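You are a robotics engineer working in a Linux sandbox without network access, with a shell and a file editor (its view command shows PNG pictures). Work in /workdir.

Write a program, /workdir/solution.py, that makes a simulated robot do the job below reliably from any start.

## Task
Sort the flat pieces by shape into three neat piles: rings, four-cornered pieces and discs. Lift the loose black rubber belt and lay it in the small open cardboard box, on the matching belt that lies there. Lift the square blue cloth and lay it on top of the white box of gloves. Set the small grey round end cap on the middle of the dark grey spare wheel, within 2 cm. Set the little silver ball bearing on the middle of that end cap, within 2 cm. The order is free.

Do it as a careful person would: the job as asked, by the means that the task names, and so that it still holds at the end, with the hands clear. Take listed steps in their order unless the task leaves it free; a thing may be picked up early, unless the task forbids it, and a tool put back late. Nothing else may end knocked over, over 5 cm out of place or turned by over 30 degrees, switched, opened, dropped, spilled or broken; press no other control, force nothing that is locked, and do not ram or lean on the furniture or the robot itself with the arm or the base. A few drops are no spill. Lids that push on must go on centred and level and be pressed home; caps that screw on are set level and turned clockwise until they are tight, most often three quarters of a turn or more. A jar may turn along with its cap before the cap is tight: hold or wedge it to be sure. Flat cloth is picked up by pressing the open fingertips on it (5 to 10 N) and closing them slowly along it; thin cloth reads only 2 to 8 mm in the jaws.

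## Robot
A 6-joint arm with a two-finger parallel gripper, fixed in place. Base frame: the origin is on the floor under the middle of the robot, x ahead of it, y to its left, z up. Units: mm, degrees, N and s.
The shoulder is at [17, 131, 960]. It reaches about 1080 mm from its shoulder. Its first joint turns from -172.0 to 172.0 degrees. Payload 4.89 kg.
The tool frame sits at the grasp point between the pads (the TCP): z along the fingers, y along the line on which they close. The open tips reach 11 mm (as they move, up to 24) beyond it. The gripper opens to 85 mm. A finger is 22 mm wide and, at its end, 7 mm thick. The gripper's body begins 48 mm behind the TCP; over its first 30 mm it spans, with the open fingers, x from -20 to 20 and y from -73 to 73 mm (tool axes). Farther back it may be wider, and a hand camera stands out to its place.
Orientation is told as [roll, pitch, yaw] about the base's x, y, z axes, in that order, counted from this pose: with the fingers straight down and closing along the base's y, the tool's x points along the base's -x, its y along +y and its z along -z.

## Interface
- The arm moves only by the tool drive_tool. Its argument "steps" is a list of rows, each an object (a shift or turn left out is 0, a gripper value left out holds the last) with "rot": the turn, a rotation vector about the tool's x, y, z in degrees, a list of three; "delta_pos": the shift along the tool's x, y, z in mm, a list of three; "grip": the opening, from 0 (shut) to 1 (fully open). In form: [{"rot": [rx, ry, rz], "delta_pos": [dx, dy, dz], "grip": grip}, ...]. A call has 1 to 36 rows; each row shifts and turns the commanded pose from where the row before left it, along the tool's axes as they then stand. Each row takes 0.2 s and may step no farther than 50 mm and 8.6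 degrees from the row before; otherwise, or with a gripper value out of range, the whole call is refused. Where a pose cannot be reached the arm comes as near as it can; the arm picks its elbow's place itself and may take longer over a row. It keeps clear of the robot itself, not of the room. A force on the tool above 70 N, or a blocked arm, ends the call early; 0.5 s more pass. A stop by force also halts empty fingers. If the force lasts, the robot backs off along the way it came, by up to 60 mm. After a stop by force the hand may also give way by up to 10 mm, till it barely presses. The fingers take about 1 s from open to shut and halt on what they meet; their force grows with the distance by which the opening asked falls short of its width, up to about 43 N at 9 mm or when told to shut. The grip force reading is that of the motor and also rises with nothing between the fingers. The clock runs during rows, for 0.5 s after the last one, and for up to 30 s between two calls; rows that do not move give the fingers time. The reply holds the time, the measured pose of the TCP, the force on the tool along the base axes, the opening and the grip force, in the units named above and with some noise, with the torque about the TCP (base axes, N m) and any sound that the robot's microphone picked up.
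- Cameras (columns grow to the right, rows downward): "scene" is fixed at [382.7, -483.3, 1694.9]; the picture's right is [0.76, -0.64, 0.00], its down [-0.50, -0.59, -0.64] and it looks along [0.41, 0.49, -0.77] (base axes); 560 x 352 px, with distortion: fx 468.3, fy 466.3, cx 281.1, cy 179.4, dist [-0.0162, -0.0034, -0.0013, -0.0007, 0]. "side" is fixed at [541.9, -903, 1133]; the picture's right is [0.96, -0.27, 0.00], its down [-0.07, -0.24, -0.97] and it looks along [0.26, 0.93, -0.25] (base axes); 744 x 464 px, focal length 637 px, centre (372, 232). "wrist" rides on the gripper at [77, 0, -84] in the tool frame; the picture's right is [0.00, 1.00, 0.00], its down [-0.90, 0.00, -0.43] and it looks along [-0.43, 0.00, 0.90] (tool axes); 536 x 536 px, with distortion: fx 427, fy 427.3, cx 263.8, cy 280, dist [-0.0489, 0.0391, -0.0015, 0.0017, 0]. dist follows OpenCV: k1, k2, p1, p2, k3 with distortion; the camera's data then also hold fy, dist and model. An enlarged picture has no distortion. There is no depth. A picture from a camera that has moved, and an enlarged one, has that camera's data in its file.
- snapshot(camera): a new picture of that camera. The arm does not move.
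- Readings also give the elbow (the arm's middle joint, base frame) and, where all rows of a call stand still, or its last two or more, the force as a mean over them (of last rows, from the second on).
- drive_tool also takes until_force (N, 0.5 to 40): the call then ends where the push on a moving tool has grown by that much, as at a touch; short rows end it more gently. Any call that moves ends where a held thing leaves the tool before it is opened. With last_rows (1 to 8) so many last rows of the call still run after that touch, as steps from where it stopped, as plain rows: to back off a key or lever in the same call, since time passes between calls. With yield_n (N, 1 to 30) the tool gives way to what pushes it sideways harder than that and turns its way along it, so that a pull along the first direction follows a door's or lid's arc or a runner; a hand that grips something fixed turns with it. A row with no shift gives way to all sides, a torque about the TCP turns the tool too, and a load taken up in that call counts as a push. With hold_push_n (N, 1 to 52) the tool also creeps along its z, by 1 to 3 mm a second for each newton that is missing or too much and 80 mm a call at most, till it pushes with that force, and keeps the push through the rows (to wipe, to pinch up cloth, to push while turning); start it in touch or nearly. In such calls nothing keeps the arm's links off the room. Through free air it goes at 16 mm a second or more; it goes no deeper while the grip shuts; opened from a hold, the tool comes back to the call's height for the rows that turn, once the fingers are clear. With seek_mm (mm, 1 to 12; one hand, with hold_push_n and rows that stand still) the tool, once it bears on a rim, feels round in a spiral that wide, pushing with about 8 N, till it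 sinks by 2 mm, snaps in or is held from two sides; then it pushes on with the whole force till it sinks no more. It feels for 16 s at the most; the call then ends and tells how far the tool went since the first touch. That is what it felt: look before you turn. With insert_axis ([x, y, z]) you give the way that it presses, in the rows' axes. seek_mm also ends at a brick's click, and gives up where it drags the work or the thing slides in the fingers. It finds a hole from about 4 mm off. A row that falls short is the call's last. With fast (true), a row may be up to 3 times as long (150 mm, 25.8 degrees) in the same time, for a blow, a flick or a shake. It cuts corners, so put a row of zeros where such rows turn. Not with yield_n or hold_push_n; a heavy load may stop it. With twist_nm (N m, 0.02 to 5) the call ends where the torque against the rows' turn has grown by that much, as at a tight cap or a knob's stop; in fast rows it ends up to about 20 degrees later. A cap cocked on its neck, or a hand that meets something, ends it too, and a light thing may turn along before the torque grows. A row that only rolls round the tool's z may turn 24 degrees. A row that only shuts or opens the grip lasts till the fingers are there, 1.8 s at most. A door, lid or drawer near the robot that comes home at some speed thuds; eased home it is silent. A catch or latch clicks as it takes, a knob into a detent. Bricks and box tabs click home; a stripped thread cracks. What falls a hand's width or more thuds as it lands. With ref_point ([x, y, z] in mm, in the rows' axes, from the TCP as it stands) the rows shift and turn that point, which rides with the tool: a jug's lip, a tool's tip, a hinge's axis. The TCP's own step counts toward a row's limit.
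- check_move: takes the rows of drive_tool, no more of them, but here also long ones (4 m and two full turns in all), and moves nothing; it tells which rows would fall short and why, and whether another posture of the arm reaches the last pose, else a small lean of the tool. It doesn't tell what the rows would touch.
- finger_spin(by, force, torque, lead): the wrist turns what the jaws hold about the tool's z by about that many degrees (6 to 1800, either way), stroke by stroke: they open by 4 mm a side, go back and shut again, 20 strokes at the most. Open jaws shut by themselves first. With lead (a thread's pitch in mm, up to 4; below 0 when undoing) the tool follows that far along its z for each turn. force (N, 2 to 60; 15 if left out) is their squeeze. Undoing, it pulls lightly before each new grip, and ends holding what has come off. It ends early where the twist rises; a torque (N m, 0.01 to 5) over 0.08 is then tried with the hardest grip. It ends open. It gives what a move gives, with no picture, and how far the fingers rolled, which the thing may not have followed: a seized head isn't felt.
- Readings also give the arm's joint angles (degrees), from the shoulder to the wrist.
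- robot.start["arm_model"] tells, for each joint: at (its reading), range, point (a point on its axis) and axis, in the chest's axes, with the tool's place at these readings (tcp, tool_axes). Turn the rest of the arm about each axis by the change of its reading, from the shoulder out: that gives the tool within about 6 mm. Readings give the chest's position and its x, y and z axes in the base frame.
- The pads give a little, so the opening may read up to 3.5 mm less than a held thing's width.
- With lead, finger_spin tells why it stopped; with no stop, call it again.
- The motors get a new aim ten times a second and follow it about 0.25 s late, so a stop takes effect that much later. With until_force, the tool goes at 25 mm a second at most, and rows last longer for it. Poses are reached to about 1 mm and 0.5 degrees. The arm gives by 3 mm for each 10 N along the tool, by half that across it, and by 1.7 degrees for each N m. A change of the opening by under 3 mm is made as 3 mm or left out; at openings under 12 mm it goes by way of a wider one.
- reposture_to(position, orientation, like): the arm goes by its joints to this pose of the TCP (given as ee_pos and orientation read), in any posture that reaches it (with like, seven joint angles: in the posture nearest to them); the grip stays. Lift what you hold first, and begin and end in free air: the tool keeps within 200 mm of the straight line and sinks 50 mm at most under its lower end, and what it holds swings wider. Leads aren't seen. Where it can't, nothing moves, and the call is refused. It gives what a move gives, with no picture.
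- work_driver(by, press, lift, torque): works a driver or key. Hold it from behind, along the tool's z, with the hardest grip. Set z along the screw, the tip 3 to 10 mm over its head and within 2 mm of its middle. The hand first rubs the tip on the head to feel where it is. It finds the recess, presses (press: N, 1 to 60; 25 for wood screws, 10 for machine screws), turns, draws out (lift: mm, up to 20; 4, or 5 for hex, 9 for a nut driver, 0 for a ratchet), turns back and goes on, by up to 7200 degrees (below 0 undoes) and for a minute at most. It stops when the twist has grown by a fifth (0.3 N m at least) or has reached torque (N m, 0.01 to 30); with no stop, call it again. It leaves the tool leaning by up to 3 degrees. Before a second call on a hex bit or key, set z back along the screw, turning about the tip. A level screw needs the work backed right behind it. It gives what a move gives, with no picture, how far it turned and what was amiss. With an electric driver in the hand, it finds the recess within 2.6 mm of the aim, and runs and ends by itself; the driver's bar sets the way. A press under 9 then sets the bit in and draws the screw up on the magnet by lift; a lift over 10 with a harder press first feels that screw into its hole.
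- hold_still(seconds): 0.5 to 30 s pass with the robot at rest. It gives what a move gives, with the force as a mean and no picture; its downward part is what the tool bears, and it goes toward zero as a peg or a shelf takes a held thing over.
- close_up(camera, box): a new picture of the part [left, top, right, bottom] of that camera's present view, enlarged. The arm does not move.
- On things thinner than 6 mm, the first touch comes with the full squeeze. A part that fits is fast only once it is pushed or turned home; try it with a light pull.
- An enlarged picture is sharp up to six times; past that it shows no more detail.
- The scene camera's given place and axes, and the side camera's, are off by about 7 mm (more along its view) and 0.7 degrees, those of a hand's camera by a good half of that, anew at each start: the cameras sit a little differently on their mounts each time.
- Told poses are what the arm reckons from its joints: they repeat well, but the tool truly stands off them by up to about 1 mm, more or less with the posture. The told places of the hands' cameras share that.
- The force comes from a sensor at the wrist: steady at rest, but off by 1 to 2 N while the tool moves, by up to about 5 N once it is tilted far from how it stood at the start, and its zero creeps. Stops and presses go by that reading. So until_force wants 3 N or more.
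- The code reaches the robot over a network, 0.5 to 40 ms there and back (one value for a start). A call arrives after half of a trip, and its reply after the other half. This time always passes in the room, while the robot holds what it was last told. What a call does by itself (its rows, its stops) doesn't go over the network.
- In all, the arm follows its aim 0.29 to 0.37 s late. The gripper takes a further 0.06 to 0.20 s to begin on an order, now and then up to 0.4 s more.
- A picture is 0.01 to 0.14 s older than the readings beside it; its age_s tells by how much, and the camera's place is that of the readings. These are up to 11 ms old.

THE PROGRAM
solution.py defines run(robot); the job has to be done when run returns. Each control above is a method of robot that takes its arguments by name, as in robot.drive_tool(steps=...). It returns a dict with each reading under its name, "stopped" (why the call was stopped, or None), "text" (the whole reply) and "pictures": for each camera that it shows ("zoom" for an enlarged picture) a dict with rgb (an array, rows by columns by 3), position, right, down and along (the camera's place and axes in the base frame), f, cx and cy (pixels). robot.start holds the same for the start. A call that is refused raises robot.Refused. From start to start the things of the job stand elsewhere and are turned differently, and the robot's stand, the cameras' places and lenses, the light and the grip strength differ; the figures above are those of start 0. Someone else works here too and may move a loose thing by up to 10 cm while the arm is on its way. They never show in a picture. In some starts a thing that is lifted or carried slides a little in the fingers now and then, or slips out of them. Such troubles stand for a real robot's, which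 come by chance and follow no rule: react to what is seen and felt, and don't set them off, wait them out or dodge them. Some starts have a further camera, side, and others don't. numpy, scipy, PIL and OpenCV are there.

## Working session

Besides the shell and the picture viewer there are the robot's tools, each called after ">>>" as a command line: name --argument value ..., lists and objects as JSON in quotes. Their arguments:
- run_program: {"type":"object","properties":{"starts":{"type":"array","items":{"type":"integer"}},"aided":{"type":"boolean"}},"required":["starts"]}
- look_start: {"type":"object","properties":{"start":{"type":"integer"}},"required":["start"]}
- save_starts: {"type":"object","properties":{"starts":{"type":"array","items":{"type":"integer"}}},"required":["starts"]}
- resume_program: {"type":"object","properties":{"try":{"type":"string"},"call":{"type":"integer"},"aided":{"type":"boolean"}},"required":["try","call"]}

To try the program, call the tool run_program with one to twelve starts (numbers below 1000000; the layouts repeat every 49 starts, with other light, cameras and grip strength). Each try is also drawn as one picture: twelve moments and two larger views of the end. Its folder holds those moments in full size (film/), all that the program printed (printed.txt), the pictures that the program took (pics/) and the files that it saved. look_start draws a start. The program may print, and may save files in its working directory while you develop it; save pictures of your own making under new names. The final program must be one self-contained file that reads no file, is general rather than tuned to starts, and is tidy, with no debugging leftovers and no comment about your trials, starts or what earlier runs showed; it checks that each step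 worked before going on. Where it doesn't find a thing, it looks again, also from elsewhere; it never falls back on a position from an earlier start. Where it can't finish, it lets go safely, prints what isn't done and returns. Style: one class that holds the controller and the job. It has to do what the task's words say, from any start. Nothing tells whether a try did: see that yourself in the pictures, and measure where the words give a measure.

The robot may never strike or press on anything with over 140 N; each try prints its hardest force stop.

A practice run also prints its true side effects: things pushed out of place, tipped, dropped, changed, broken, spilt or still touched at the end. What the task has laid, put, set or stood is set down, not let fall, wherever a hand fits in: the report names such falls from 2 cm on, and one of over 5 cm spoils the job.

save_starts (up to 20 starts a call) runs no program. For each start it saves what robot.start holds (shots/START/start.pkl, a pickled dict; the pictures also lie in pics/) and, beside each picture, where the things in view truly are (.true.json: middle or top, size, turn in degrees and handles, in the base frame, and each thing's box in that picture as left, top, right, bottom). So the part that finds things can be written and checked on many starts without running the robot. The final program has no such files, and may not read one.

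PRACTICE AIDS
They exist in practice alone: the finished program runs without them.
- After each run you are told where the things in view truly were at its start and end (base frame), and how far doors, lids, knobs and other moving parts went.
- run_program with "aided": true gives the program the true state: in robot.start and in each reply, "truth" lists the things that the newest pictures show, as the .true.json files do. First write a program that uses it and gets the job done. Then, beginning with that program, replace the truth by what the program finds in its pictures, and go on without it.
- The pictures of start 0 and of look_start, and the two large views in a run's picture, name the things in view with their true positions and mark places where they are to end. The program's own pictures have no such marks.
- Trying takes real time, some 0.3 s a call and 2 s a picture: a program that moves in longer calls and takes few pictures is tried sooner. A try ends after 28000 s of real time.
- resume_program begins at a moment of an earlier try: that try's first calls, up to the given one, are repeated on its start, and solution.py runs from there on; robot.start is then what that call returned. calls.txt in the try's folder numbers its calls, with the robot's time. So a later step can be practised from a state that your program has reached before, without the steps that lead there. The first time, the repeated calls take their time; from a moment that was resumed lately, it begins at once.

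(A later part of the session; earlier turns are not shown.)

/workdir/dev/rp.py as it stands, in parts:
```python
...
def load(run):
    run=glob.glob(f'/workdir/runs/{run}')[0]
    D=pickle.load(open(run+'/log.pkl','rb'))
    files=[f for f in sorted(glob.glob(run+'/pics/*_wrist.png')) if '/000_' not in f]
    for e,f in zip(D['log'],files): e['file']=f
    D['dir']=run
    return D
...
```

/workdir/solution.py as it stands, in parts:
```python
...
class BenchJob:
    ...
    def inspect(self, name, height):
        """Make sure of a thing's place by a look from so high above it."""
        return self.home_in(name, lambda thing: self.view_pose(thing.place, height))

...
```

View /workdir/runs/044_start47/film.png

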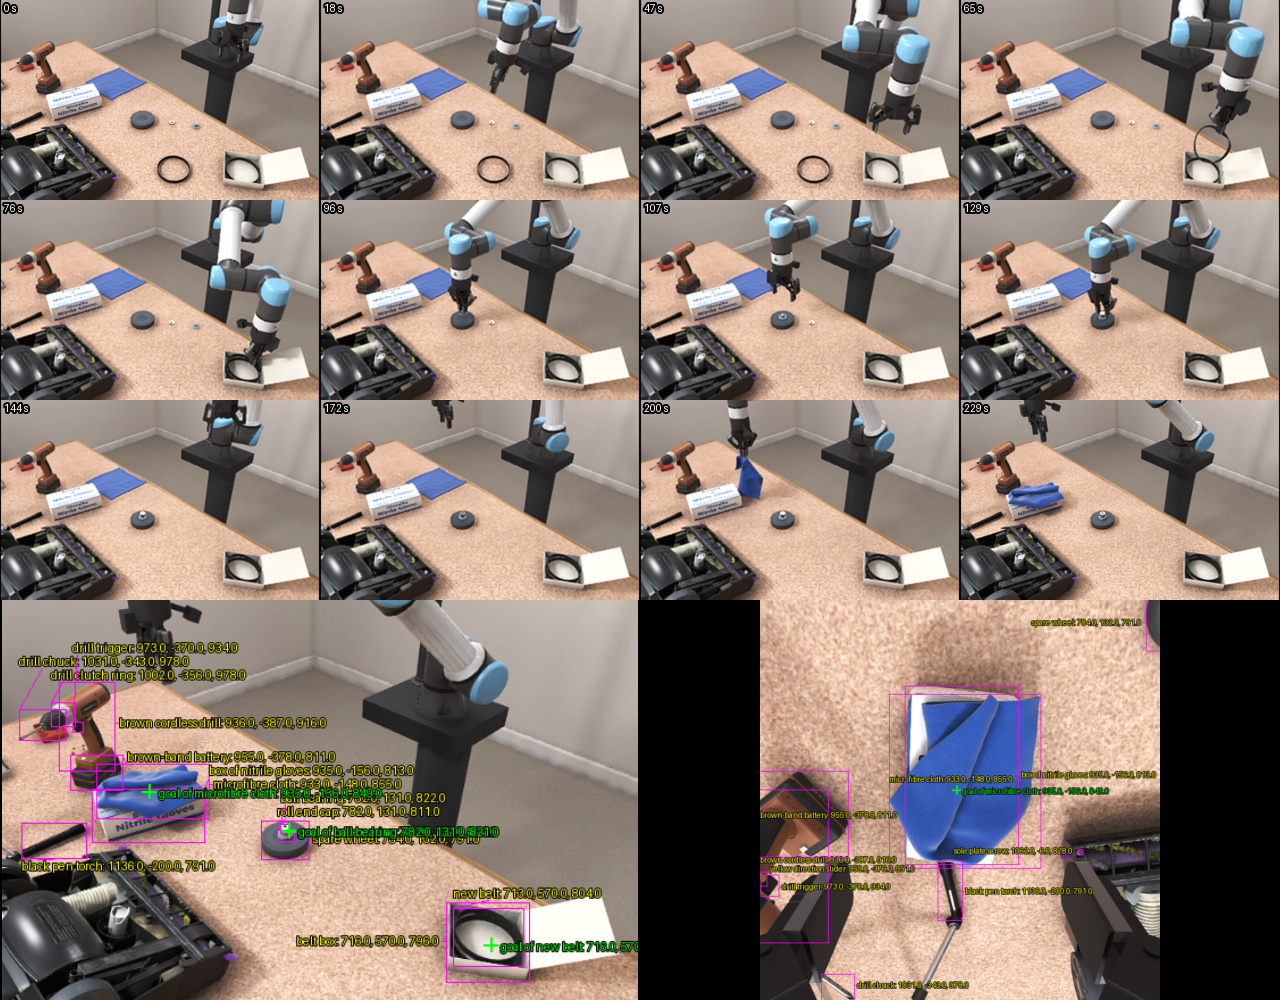

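View /workdir/runs/044_start40/film.png

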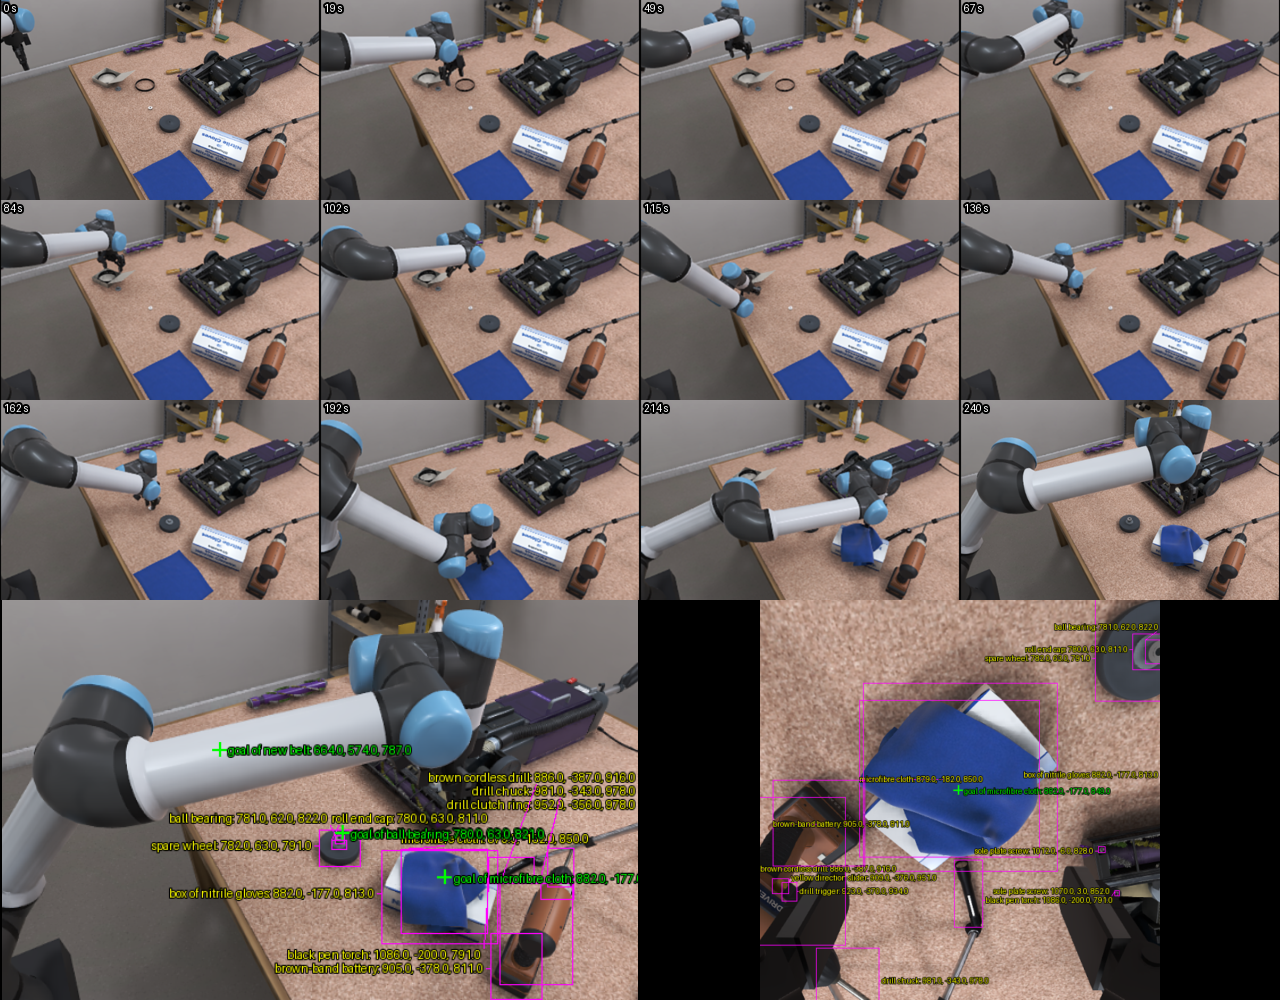

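```bash
cd /workdir && ls runs/044_start47/pics | head -100; ls runs/044_start47/film; grep -n "def " solution.py
```

```text
000_scene.json
000_scene.png
000_side.json
000_side.png
000_wrist.json
000_wrist.png
003_wrist.json
003_wrist.png
007_wrist.json
007_wrist.png
010_wrist.json
010_wrist.png
014_wrist.json
014_wrist.png
017_wrist.json
017_wrist.png
021_wrist.json
021_wrist.png
025_wrist.json
025_wrist.png
028_wrist.json
028_wrist.png
032_wrist.json
032_wrist.png
035_wrist.json
035_wrist.png
047_wrist.json
047_wrist.png
058_wrist.json
058_wrist.png
062_wrist.json
062_wrist.png
073_wrist.json
073_wrist.png
079_wrist.json
079_wrist.png
085_wrist.json
085_wrist.png
088_wrist.json
088_wrist.png
099_wrist.json
099_wrist.png
104_wrist.json
104_wrist.png
110_wrist.json
110_wrist.png
114_wrist.json
114_wrist.png
117_wrist.json
117_wrist.png
120_wrist.json
120_wrist.png
124_wrist.json
124_wrist.png
127_wrist.json
127_wrist.png
131_wrist.json
131_wrist.png
134_wrist.json
134_wrist.png
137_wrist.json
137_wrist.png
141_wrist.json
141_wrist.png
144_wrist.json
144_wrist.png
148_wrist.json
148_wrist.png
156_wrist.json
156_wrist.png
166_wrist.json
166_wrist.png
169_wrist.json
169_wrist.png
172_wrist.json
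172_wrist.png
176_wrist.json
176_wrist.png
179_wrist.json
179_wrist.png
00_0s.png
01_18s.png
02_47s.png
03_65s.png
04_76s.png
05_96s.png
06_107s.png
07_129s.png
08_144s.png
09_172s.png
10_200s.png
11_229s.png
43:def way(angle):
48:def angle_of(vector):
52:def wrap(angle, period=360.0):
56:def apart(a, b):
61:def at_height(point, height):
65:def ramp(value, low, high):
69:def ring_about(centre, radius, count=12):
73:def pose_of(tip, yaw, ahead=0.0, left=0.0):
77:def shifted(pose, shift):
81:def raised(pose, height):
85:def lean_of(pose):
90:def poses_between(first, last, count):
97:def frame_of(pose):
105:def tip_shortfall(opening):
110:def finger_blocks(opening):
119:def hand_points(opening):
131:def block_gap(points, centre, yaw, length, width):
137:def glove_box_gap(points, box):
141:def belt_box_gap(points, box):
145:def block_corners(thing, length, width, height):
150:def lid_of(box, points):
158:def lid_points(box, shares):
166:def solids_of(name, thing, points):
186:def camera_of(picture, mount=np.zeros(6)):
197:def project(camera, points):
211:def rays_of(camera, pixels):
217:def cast(camera, rays, height):
223:def matched_specks(pictures):
238:def speck_gaps(matches, height, mount=np.zeros(6)):
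245:def lined_up(matches, limit, height, mount=np.zeros(6)):
249:def fit_bench_and_mount(matches, height):
251:    def misfit(guess, keep):
261:def light_and_warmth(rgb):
267:def cork_warmth(pictures):
277:def view_of(picture, fingers, mount, warmth_of_cork):
288:def hiding(view, blocks):
297:def layers_at(view, points):
302:def plan_of(view, centre, reach, pitch=1.0):
319:def spread(layer, kernel):
323:def ring_mean(plan, layer, inner, outer):
331:def circle(radius):
335:def polygon(corners):
340:def rectangle(length, width, yaw):
345:def outline_match(plan, outline):
356:def peak(plan, score, near, within, yaw=0.0):
366:def best_rectangle(plan, weight, length, width, near, within):
376:def find_wheel(view, near, within):
383:def find_cap(view, near, within):
393:def find_bearing(view, near, within):
401:def dark_lines(plan):
409:def find_belt(view, near, within):
418:def rings_through(points, least, most):
432:def trace_belt(views, near, box):
456:def find_belt_box(view, near, within):
464:    def lid_seen(yaw):
474:def rim_is_bare(view, box):
483:def find_glove_box(view, near, within):
493:def white_beside(view, box):
502:def find_cloth(view, near, within):
514:def cloth_points(view, cloth, box):
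535:    def __init__(self, robot):
548:    def measure_arm(self, start):
559:    def note(self, reply):
571:    def heading(self, point):
574:    def hand_at(self, tip, yaw, ahead=0.0, left=0.0):
578:    def reaches(self, pose):
586:    def in_reach(self, pose):
595:    def drive(self, rows, **options):
610:    def move(self, *poses, step=45.0, **options):
626:    def set_jaws(self, opening):
630:    def feel_down(self, pose, beyond):
639:    def solids(self, points, without=()):
644:    def hand(self, pose, opening):
648:    def room(self, pose, opening, without=(), under=False):
657:    def above_things(self, pose):
665:    def safe_height(self, poses):
678:    def travel(self, goal):
689:    def effort(self, pose, room):
697:    def easiest(self, poses, opening, without):
704:    def picture(self):
710:    def look(self):
714:    def view_pose(self, point, height, turn=0.0, tilt=CAMERA_TILT):
730:    def look_at(self, point, height, turn=0.0, tilt=CAMERA_TILT):
735:    def sweep(self, radius, height, turn, lean):
745:    def get_bearings(self):
764:    def pick_out(self, names, shots):
776:    def sight(self, name, view, near, within):
788:    def spot(self, name, view, near, within):
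798:    def search(self, name):
816:    def known(self, name):
822:    def home_in(self, name, pose_for, opening=FULL_OPENING):
841:    def inspect(self, name, height):
847:    def touch_down(self, grasp):
858:    def shut_on(self, name, least, most, points):
869:    def release(self, opening):
874:    def put_back(self):
879:    def let_go(self):
887:    def small_grasps(self, name, thing, lean):
892:    def draw_out(self, name):
918:    def pick_small(self, name, target):
920:        def effort_with(lean):
924:        def grasp_of(thing):
937:    def small_releases(self, target, lean):
941:    def release_over(self, target):
948:    def check_seat(self):
955:    def stack(self, name, support):
957:        def top_of(thing):
977:    def see_cap_on_wheel(self, least_score):
983:    def set_cap(self):
986:    def set_bearing(self):
991:    def check_cap(self):
995:    def check_bearing(self):
1004:    def belt_pinch(self, wall, opening, hand, lean):
1013:    def belt_grasp(self, belt, hand, lean):
1016:    def belt_release(self, box, hand, lean):
1022:    def way_out(self, belt):
1030:    def pick_belt(self, box):
1032:        def style_for(belt):
1049:    def box_belt(self):
1052:        def on_the_way_in(box, ahead, height):
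1065:    def check_belt(self):
1074:    def cloth_grasp(self, cloth):
1085:    def drape_poses(self, box):
1093:    def pick_cloth(self):
1110:    def look_past_cloth(self):
1122:    def lay_cloth(self):
1137:    def check_cloth(self):
1148:    def fails(self, action):
1156:    def see_to(self, do, check):
1167:    def run(self):
1189:def run(robot):
```

```bash
cd /workdir && sed -n 1,40p solution.py && sed -n 776,846p solution.py && sed -n 887,936p solution.py && sed -n 1074,1190p solution.py
python3 - <<'E'
import cv2, numpy as np, glob, os
def sheet(run, lo, hi, out, cols=4, size=380):
    fs=[f for f in sorted(glob.glob(f'runs/{run}/pics/*_wrist.png')) if lo<=int(os.path.basename(f)[:3])<=hi]
    ims=[]
    for f in fs:
        im=cv2.resize(cv2.imread(f),(size,size),interpolation=cv2.INTER_AREA)
        cv2.putText(im,os.path.basename(f)[:3],(5,22),0,0.7,(0,255,255),2)
        ims.append(im)
    while len(ims)%cols: ims.append(np.zeros_like(ims[0]))
    cv2.imwrite(out,np.vstack([np.hstack(ims[i:i+cols]) for i in range(0,len(ims),cols)]))
    print(out,[os.path.basename(f) for f in fs])
sheet('044_start47',114,156,'/tmp/s47_search.png')
sheet('044_start40',30,106,'/tmp/s40_cap.png')
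E
```

```text
"""Sort the flat pieces on a bench into three piles, with one arm and its hand camera.

Rings: the loose belt goes on the belt in the cardboard box. Four-cornered pieces: the cloth goes on the
glove box. Discs: the end cap goes on the middle of the spare wheel, and the bearing on the middle of the cap.

Lengths are in mm and angles in degrees, in the robot's base frame. A hand pose is
[x, y, z, yaw, lean ahead, lean left], where x, y, z is the point between the shut fingertips.
"""
from itertools import product
from types import SimpleNamespace

import cv2
import numpy as np
from scipy import ndimage
from scipy.optimize import least_squares
from scipy.spatial import KDTree
from scipy.spatial.transform import Rotation

UP = np.array([0.0, 0.0, 1.0])
HANGING = np.diag([-1.0, 1.0, -1.0])  # the tool's axes with the fingers straight down
TIP = 24.5  # from the TCP to the ends of the shut fingers
PAD_HALF = 11.0  # half a finger's width
CAMERA_PLACE = np.array([77.0, 0.0, -84.0])
CAMERA_TILT = 22.0
FULL_OPENING = 85.0
OPENINGS = {"cap": 47.0, "bearing": 36.0, "belt": 18.0, "cloth": 28.0}
LEANS = (0, 4, -4, 8, -8, 12, -12, 16, -16, 20, -20, 25, -25)
ARCS = ((550, 170, 0, 0), (620, 130, 70, 12), (620, 130, -70, 12), (760, 130, 0, -10))  # radius, height, turn, lean

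WHEEL = SimpleNamespace(radius=50.5, height=23.0)
CAP = SimpleNamespace(radius=17.5, height=15.0, flange=3.0, boss=14.0)
BEARING = SimpleNamespace(radius=11.0, height=7.0, bore=4.0)
BELT = SimpleNamespace(radius=53.5, height=12.0, hang=115.0)
BELT_BOX = SimpleNamespace(side=125.0, height=32.0, floor=4.0, lid_reach=108.0, lid_rise=64.0)
GLOVE_BOX = SimpleNamespace(length=215.0, width=122.0, height=66.0)
CLOTH = SimpleNamespace(side=225.0, height=4.0, hang=280.0)
ROUND_THINGS = {"wheel": WHEEL, "cap": CAP, "bearing": BEARING}
STACK = tuple(ROUND_THINGS)


    def sight(self, name, view, near, within):
        """A view's best guess at a thing on the bench, or, for the small ones, on the wheel."""
        wheel, box = self.things.get("wheel"), self.things.get("belt box")
        if name in ("belt", "glove box") and box:
            view = hiding(view, [block_corners(box, BELT_BOX.side, BELT_BOX.side, BELT_BOX.height),
                                 lid_points(box, (0, 1)).reshape(-1, 3)])
        if name in ("cap", "bearing") and wheel and apart(wheel.place, near) < within + WHEEL.radius:
            on_wheel = FINDERS[name](view, wheel.place + UP * WHEEL.height, WHEEL.radius)
            if on_wheel.score >= SURE[name]:
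                return on_wheel
        return FINDERS[name](view, at_height(near, self.bench), within)

    def spot(self, name, view, near, within):
        """Note where a view shows a thing; tell whether it does."""
        thing = self.sight(name, view, near, within)
        if thing.score < SURE[name]:
            return False
        if name == "belt box" and "belt" in self.handled:
            thing.yaw = self.things[name].yaw + wrap(thing.yaw - self.things[name].yaw, 90)
        self.things[name] = thing
        return True

    def search(self, name):
        """Look for a thing from several sides around its last place, under the lid, and all over the bench."""
        looks = []
        if name in self.things:
            self.things[name].score = 0.0
            looks += [(at_height(self.things[name].place, self.bench), 240, turn) for turn in (0, 75, -75)]
        if name in ("cap", "bearing") and "belt box" in self.things and not self.held:
            box = self.things["belt box"]
            under = box.place + way(box.yaw) * (BELT_BOX.side + BELT_BOX.lid_reach) / 2
            looks += [(under, 125, box.yaw + side - self.heading(under), 48) for side in (180, 115, -115)]
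        if any(self.spot(name, self.look_at(*look), look[0], 220) for look in looks):
            return
        if self.held:
            raise RuntimeError(f"the {name} isn't where it was")
        self.opening = FULL_OPENING
        if not any(self.pick_out([name], self.sweep(*arc)) for arc in ARCS):
            raise LookupError(f"the {name} can't be found")

    def known(self, name):
        """A thing as last seen; it is looked for first if it hasn't been seen yet, or has been lost since."""
        if name not in self.things or not self.things[name].score:
            self.search(name)
        return self.things[name]

    def home_in(self, name, pose_for, opening=FULL_OPENING):
        """Go to the pose that pose_for gives for a thing and look, until the thing is seen to be where it was.

        If it doesn't show from there, a look from elsewhere has to bear out its place.
        """
        borne_out = False
        for _ in range(7):
            before = self.known(name)
            self.opening = 0.0 if self.held else opening
            self.travel(self.above_things(pose_for(before)))
            shows = self.spot(name, self.look(), before.place, 130)
            if not (shows or borne_out):
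                self.search(name)
            steady = apart(self.things[name].place, before.place) < 6
            if steady and (shows or borne_out):
                return self.things[name]
            borne_out = steady
        raise RuntimeError(f"the {name} isn't seen at the same place twice")

    def inspect(self, name, height):
        """Make sure of a thing's place by a look from so high above it."""
        return self.home_in(name, lambda thing: self.view_pose(thing.place, height))

    # ------------------------------------------------------------ gripping and letting go

    def small_grasps(self, name, thing, lean):
        """The poses with this lean that take the cap by the flats of its boss, or the bearing by its rim."""
        yaws = thing.yaw + np.arange(0, 360, 90) if name == "cap" else np.arange(0, 360, 15)
        return [self.hand_at(thing.place + UP * PAD_HALF * np.sin(np.radians(abs(lean))), yaw, lean) for yaw in yaws]

    def draw_out(self, name):
        """Reach in under the lid with leaning fingers and slide a small thing out into the open."""
        thing = self.inspect(name, 130)
        options = []
        for yaw, lean in product(range(0, 360, 15), (-42, -32, 32, 42)):
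            inward = way(yaw) * np.sign(lean)
            tilt = np.radians(abs(lean))
            tip = thing.place + PAD_HALF * (inward * np.cos(tilt) + UP * np.sin(tilt)) - inward * 2
            grasp = self.hand_at(tip, yaw, lean)
            entry = shifted(grasp, -inward * 65)
            room = min(self.room(entry, OPENINGS[name], [name]),
                       *(self.room(pose, OPENINGS[name], [name], under=True) for pose in np.linspace(entry, grasp, 5)))
            options.append((self.effort(entry, room) + 1000 * (not self.reaches(grasp)), entry, grasp))
        _, entry, grasp = min(options, key=lambda option: option[0])
        self.opening = OPENINGS[name]
        self.travel(raised(entry, 35))
        lift = self.touch_down(entry)[2] - entry[2] + (CAP.flange + 1 if name == "cap" else 0)
        self.move(raised(entry, lift + 1))
        if self.move(raised(grasp, lift), step=5, until_force=4):
            self.blocked.append(entry)
        else:
            self.set_jaws(0.0)
        self.move(raised(entry, lift), step=6)
        thing.place = thing.place + entry[:3] - grasp[:3]
        self.release(OPENINGS[name])

    def pick_small(self, name, target):
        """Pick up the cap or the bearing, with a lean at which it can also be set down at target."""
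        def effort_with(lean):
            return (self.easiest(self.small_grasps(name, self.things[name], lean), OPENINGS[name], [name])[1]
                    + self.easiest(self.small_releases(target, lean), OPENINGS["bearing"], STACK)[1])

        def grasp_of(thing):
            return self.easiest(self.small_grasps(name, thing, min(LEANS, key=effort_with)), OPENINGS[name], [name])[0]

        if self.room(grasp_of(self.known(name)), OPENINGS[name], [name]) < 3 and "belt box" in self.things:
            if lid_of(self.things["belt box"], self.things[name].place)[0] < 30:
                self.draw_out(name)
        thing = self.home_in(name, lambda seen: raised(grasp_of(seen), 40), OPENINGS[name])
        grasp = self.touch_down(grasp_of(thing))
        self.move(raised(grasp, CAP.flange + 1 if name == "cap" else 0))
        radius = ROUND_THINGS[name].radius
        self.shut_on(name, 9, 2 * radius + 3, ring_about(thing.place, radius))
        self.move(raised(self.pose, 20), step=10)

    def cloth_grasp(self, cloth):
        """The best pinch a little inside the middle of one of the cloth's edges, closing across that edge."""
        points = cloth_points(self.view, cloth, self.things["glove box"])
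        middle = points.mean(axis=0)
        poses = []
        for angle in cloth.yaw + np.arange(0, 360, 90):
            ahead, aside = (points - middle) @ way(angle), (points - middle) @ way(angle + 90)
            edge = np.max(ahead, where=np.abs(aside) < 10, initial=0)
            poses.append(self.hand_at(points[np.argmin(np.hypot(ahead - edge + 28, aside))], angle - 90))
        return self.easiest(poses, OPENINGS["cloth"], ["cloth"])[0]

    def drape_poses(self, box):
        """The way, outward from the robot, along which the hanging cloth is drawn across the glove box."""
        top = box.place + UP * GLOVE_BOX.height
        outward = self.heading(top) + 25
        angle = outward + wrap(box.yaw - outward, 90)
        return [self.hand_at(top + way(angle) * ahead + UP * height, angle - 90)
                for ahead, height in ((-190, 215), (-160, 150), (-70, 110), (20, 58), (90, 10))]

    def pick_cloth(self):
        """Pinch the cloth and lift it until it hangs over the place where it lay."""
        cloth = self.inspect("cloth", 280)
        grasp = self.cloth_grasp(cloth)
        self.opening = OPENINGS["cloth"]
        self.travel(raised(grasp, self.bench + GLOVE_BOX.height + 25 - grasp[2]))
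        self.blocked.append(grasp)
        if not self.move(raised(grasp, self.bench - 10 - grasp[2]), step=4, until_force=5):
            raise RuntimeError("the fingers didn't come down on the cloth")
        self.opening = 0.0
        shares = np.maximum(1 - np.arange(10) / 7, 0)
        self.drive([{"grip": share * OPENINGS["cloth"] / FULL_OPENING} for share in shares], hold_push_n=7)
        self.shut_on("cloth", 2.0, 25, ring_about(self.pose[:3] - UP * CLOTH.hang, 40))
        self.blocked.pop()
        hanging = pose_of(at_height(cloth.place, self.pose[2] + CLOTH.hang + 20), grasp[3])
        self.move(self.pose + (hanging - self.pose) * [0.2, 0.2, 0.4, 0, 0, 0], hanging, step=30)

    def look_past_cloth(self):
        """Find the glove box beside the hanging cloth, stepping aside while the cloth hides it."""
        place = self.things["glove box"].place
        heading = self.heading(place)
        for step, turn in ((0, 0), (100, 180), (90, 90), (90, -90), (70, 0)):
            tip = place - way(heading) * 220 + way(heading + turn) * step + UP * 330
            self.travel(self.above_things(self.hand_at(tip, heading - 90, 0, 12)))
            if self.spot("glove box", self.look(), place, 130):
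                return self.things["glove box"]
        self.things["glove box"].score = 0.0
        raise RuntimeError("the glove box isn't where it was")

    def lay_cloth(self):
        before = self.known("glove box")
        self.pick_cloth()
        box = self.look_past_cloth()
        if apart(box.place, before.place) > 15:
            box = self.look_past_cloth()
        path = self.drape_poses(box)
        self.move(*path[:2], step=25)
        self.move(*path[2:4], step=15)
        self.move(path[4], step=10, until_force=6)
        self.things["cloth"].place, self.things["cloth"].yaw = box.place + UP * GLOVE_BOX.height, box.yaw
        self.held = None
        self.set_jaws(34)
        self.move(shifted(self.pose, -self.axes[:, 2] * 90), step=25)

    def check_cloth(self):
        box = self.known("glove box")
        top = box.place + UP * (GLOVE_BOX.height + CLOTH.height)
        plan = plan_of(self.look_at(top, 230), top, 200, 2.0)
        if plan.blue[glove_box_gap(plan.points, box) < 0].mean() < 0.4:
            raise RuntimeError("the cloth doesn't lie on the glove box")
        if apart(plan.points[plan.blue > 0.5].mean(axis=0), top) > 32 or white_beside(self.view, box) > 600:
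            raise RuntimeError("the cloth doesn't lie on the middle of the glove box")

    # ------------------------------------------------------------ the job

    def fails(self, action):
        """Run an action; give what went wrong, or None."""
        try:
            action()
        except (RuntimeError, LookupError, ValueError, self.robot.Refused) as trouble:
            return trouble
        return None

    def see_to(self, do, check):
        """Do a step until its check holds, a few times at the most."""
        for _ in range(4):
            trouble = self.fails(do)
            if trouble:
                self.fails(self.let_go)
            else:
                trouble = self.fails(check)
            if not trouble or isinstance(trouble, LookupError):
                return

    def run(self):
        steps = {"belt into its box": (self.box_belt, self.check_belt),
                 "cap on the wheel": (self.set_cap, self.check_cap),
                 "bearing on the cap": (self.set_bearing, self.check_bearing),
                 "cloth on the glove box": (self.lay_cloth, self.check_cloth)}
        trouble = self.fails(self.get_bearings) and self.fails(self.get_bearings)
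        if trouble:
            print(f"Nothing is done: {trouble}.")
            return
        undone = dict.fromkeys(steps, "not begun")
        for _ in range(3):
            for name in undone:
                self.see_to(*steps[name])
            undone = {name: trouble for name, (_, check) in steps.items() if (trouble := self.fails(check))}
            if not undone:
                break
        for name, trouble in undone.items():
            print(f"Not done: {name} ({trouble}).")
        if not undone:
            print("All four steps are done and checked.")


def run(robot):
    BenchJob(robot).run()
/tmp/s47_search.png ['114_wrist.png', '117_wrist.png', '120_wrist.png', '124_wrist.png', '127_wrist.png', '131_wrist.png', '134_wrist.png', '137_wrist.png', '141_wrist.png', '144_wrist.png', '148_wrist.png', '156_wrist.png']
/tmp/s40_cap.png ['032_wrist.png', '035_wrist.png', '047_wrist.png', '058_wrist.png', '062_wrist.png', '065_wrist.png', '069_wrist.png', '073_wrist.png', '077_wrist.png', '080_wrist.png', '097_wrist.png']
```

View /tmp/s47_search.png

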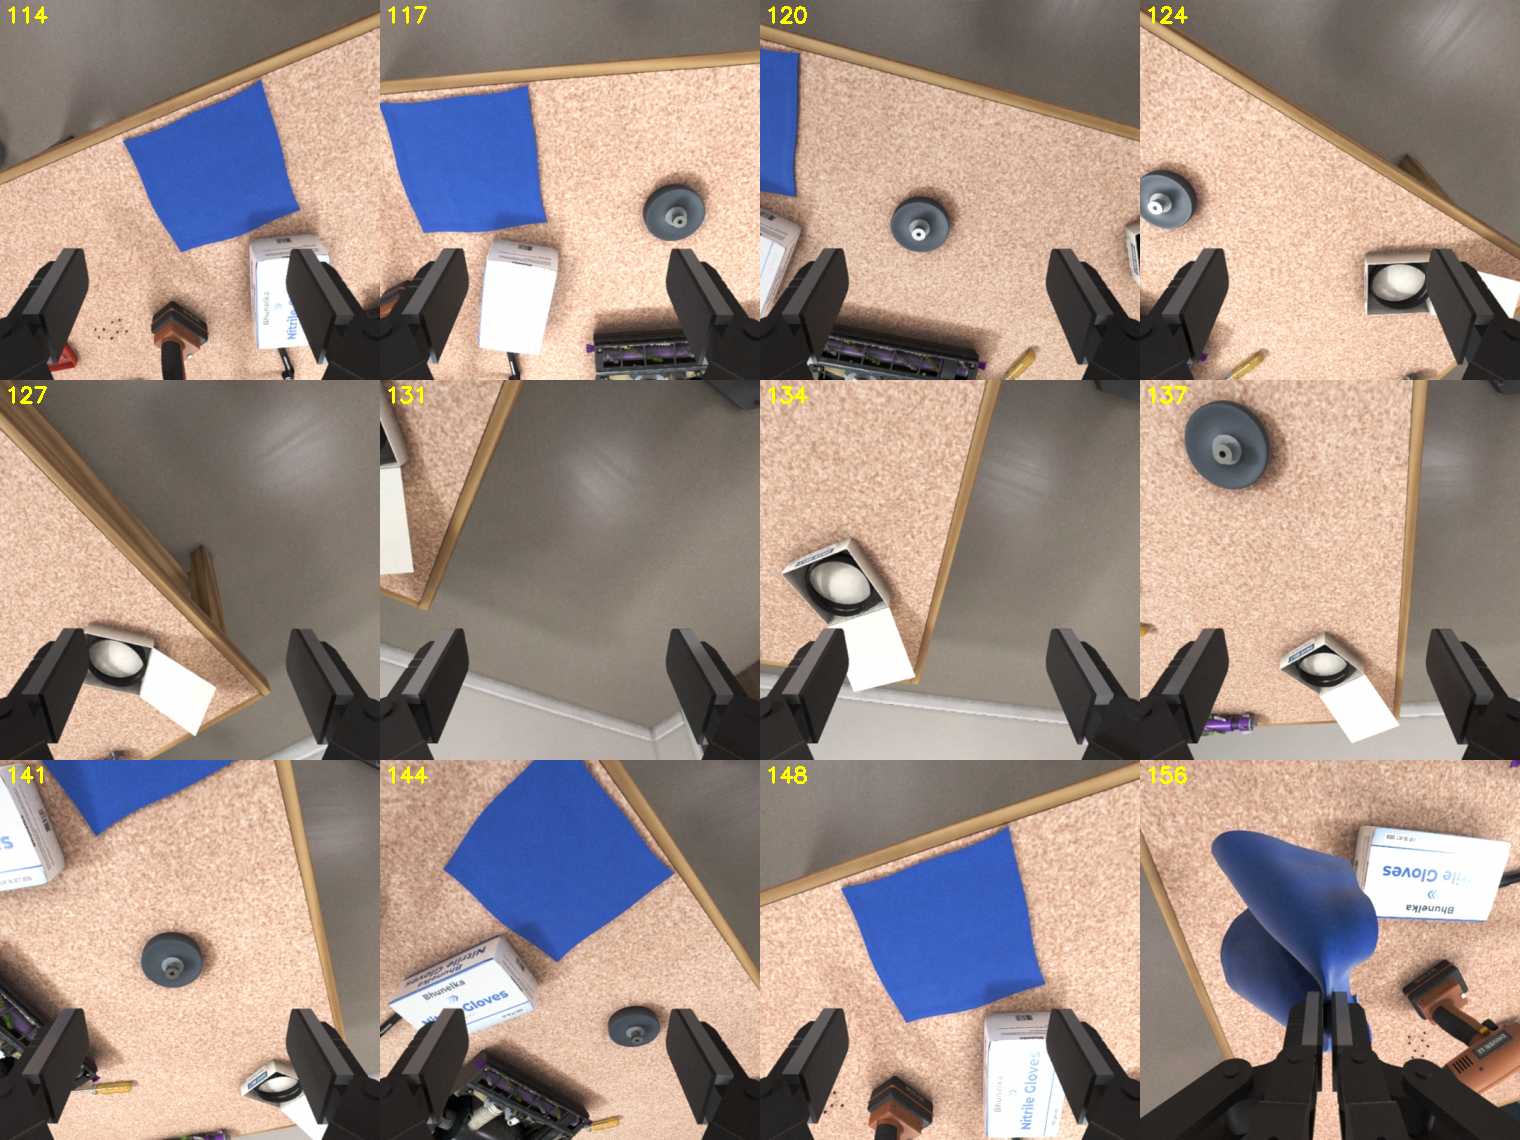

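View /tmp/s40_cap.png

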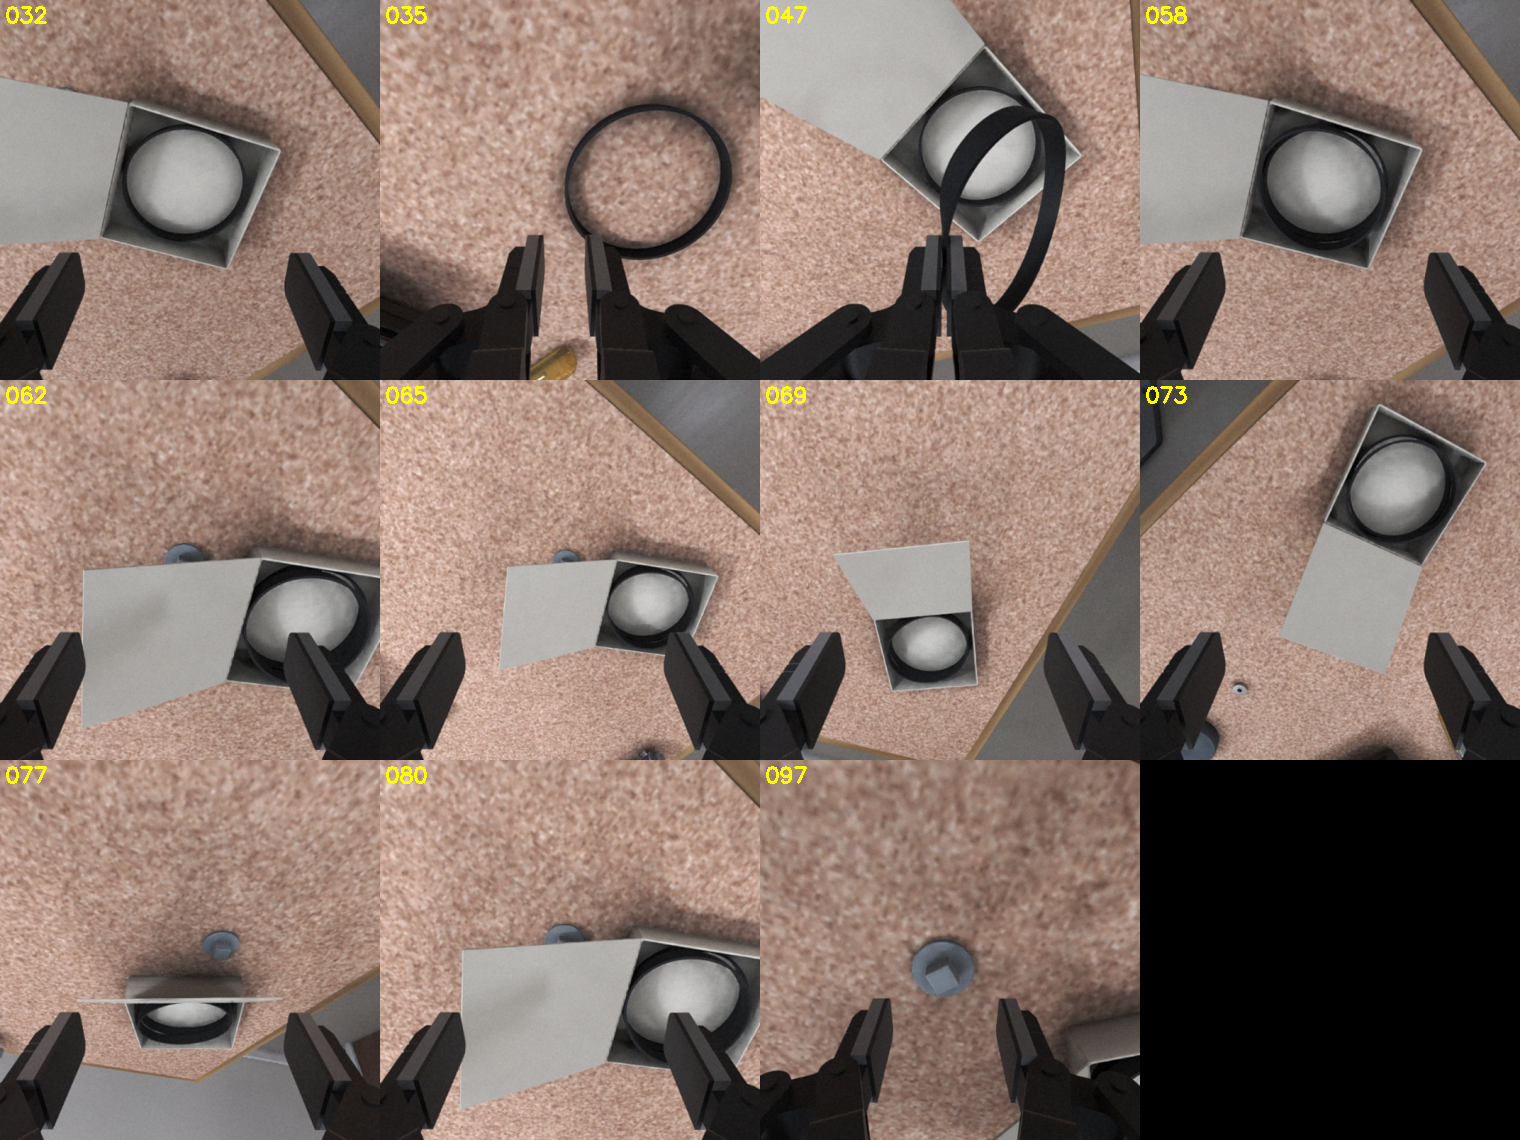

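```bash
cd /workdir && ls runs/044_start40/film && python3 - <<'E'
import cv2, numpy as np, glob, os, json
import solution as S
rows=[]
for f in sorted(glob.glob('runs/044_start40/pics/*_wrist.png')):
    j=json.load(open(f[:-4]+'.json'))
    if not rows: print(list(j.keys()))
    pic=dict(j); pic['rgb']=cv2.imread(f)[:,:,::-1].copy()
    rows.append((os.path.basename(f)[:3],pic))
import inspect
print(inspect.getsource(S.view_of)); print(inspect.getsource(S.camera_of)); print(inspect.getsource(S.find_belt_box))
fs=sorted(glob.glob('runs/044_start40/film/*.png'))
ims=[]
for f in fs:
    im=cv2.imread(f); h,w=im.shape[:2]
    c=im[int(h*.28):int(h*.52),int(w*.24):int(w*.48)]
    c=cv2.resize(c,(400,250),interpolation=cv2.INTER_CUBIC)
    cv2.putText(c,os.path.basename(f)[3:-4],(5,22),0,0.7,(0,255,255),2); ims.append(c)
cv2.imwrite('/tmp/s40_box.png',np.vstack([np.hstack(ims[i:i+4]) for i in range(0,12,4)]))
E
md5sum solution.py
```

```text
00_0s.png
01_19s.png
02_49s.png
03_67s.png
04_84s.png
05_102s.png
06_115s.png
07_136s.png
08_162s.png
09_192s.png
10_214s.png
11_240s.png
['position', 'right', 'down', 'along', 'f', 'cx', 'cy', 'fy', 'dist', 'model', 'age_s']
def view_of(picture, fingers, mount, warmth_of_cork):
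    """A picture as three layers: brightness over the cork's, coolness over the cork's, and what isn't hidden."""
    light, warmth = light_and_warmth(picture["rgb"])
    cool = warmth_of_cork - warmth
    cork = np.abs(cool) < 0.06
    view = camera_of(picture, mount)
    view.layers = np.dstack([light - np.median(light[cork] if cork.sum() > 500 else light), cool,
                             np.pad(np.ones_like(light[3:-3, 3:-3]), 3)])
    return hiding(view, fingers)

def camera_of(picture, mount=np.zeros(6)):
    """Place, axes and lens of a picture's camera, corrected by a shift and a turn on its mount."""
    axes = np.array([picture["right"], picture["down"], picture["along"]], float).T
    lens = np.array([[picture["f"], 0, picture["cx"]],
                     [0, picture.get("fy", picture["f"]), picture["cy"]],
                     [0, 0, 1.0]])
    return SimpleNamespace(eye=np.array(picture["position"]) + axes @ mount[:3],
                           axes=axes @ Rotation.from_rotvec(mount[3:6], degrees=True).as_matrix(),
                           lens=lens, bend=np.array(picture.get("dist", np.zeros(5)), float))

def find_belt_box(view, near, within):
    floor, rim = (plan_of(view, near + UP * height, within + 90, 3.0 if within > 250 else 1.5)
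                  for height in (BELT_BOX.floor + BELT.height / 2, BELT_BOX.height))
    ring = ring_mean(floor, ramp(-floor.light, 0.5, 1.0), BELT.radius - 2, BELT.radius + 2)
    card = ring_mean(floor, floor.pale * ramp(floor.light, -0.5, -0.1), 0, 42)
    filled = ndimage.maximum_filter(ring * card, int(15 / floor.pitch))
    box = best_rectangle(rim, filled, BELT_BOX.side - 1, BELT_BOX.side - 1, near, within)

    def lid_seen(yaw):
        lid = lid_points(SimpleNamespace(place=box.place, yaw=yaw), np.linspace(0.1, 0.9, 12))
        light, cool, seen = layers_at(view, lid)
        return np.mean(seen * (2 * ramp(cool, 0.06, 0.16) * ramp(cool, 0.5, 0.4) * ramp(light, -0.4, -0.1) - 1))

    box.yaw = max(box.yaw + np.arange(0, 360, 90), key=lid_seen)
    box.score = max(box.score, 0.0) ** 0.5
    return box

5505ebe542b7070e28467e4a85a378fd  solution.py
```

View /tmp/s40_box.png

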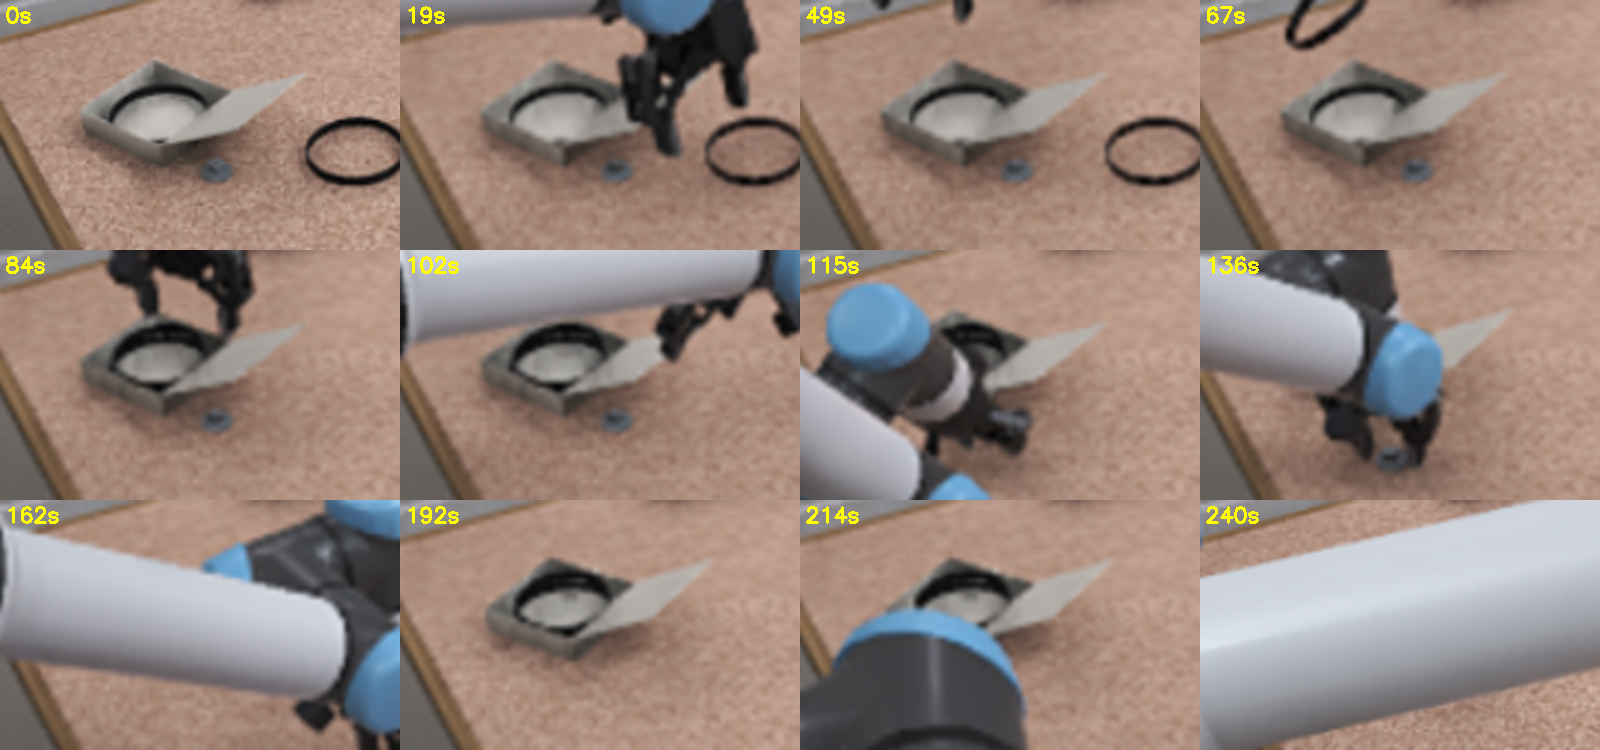

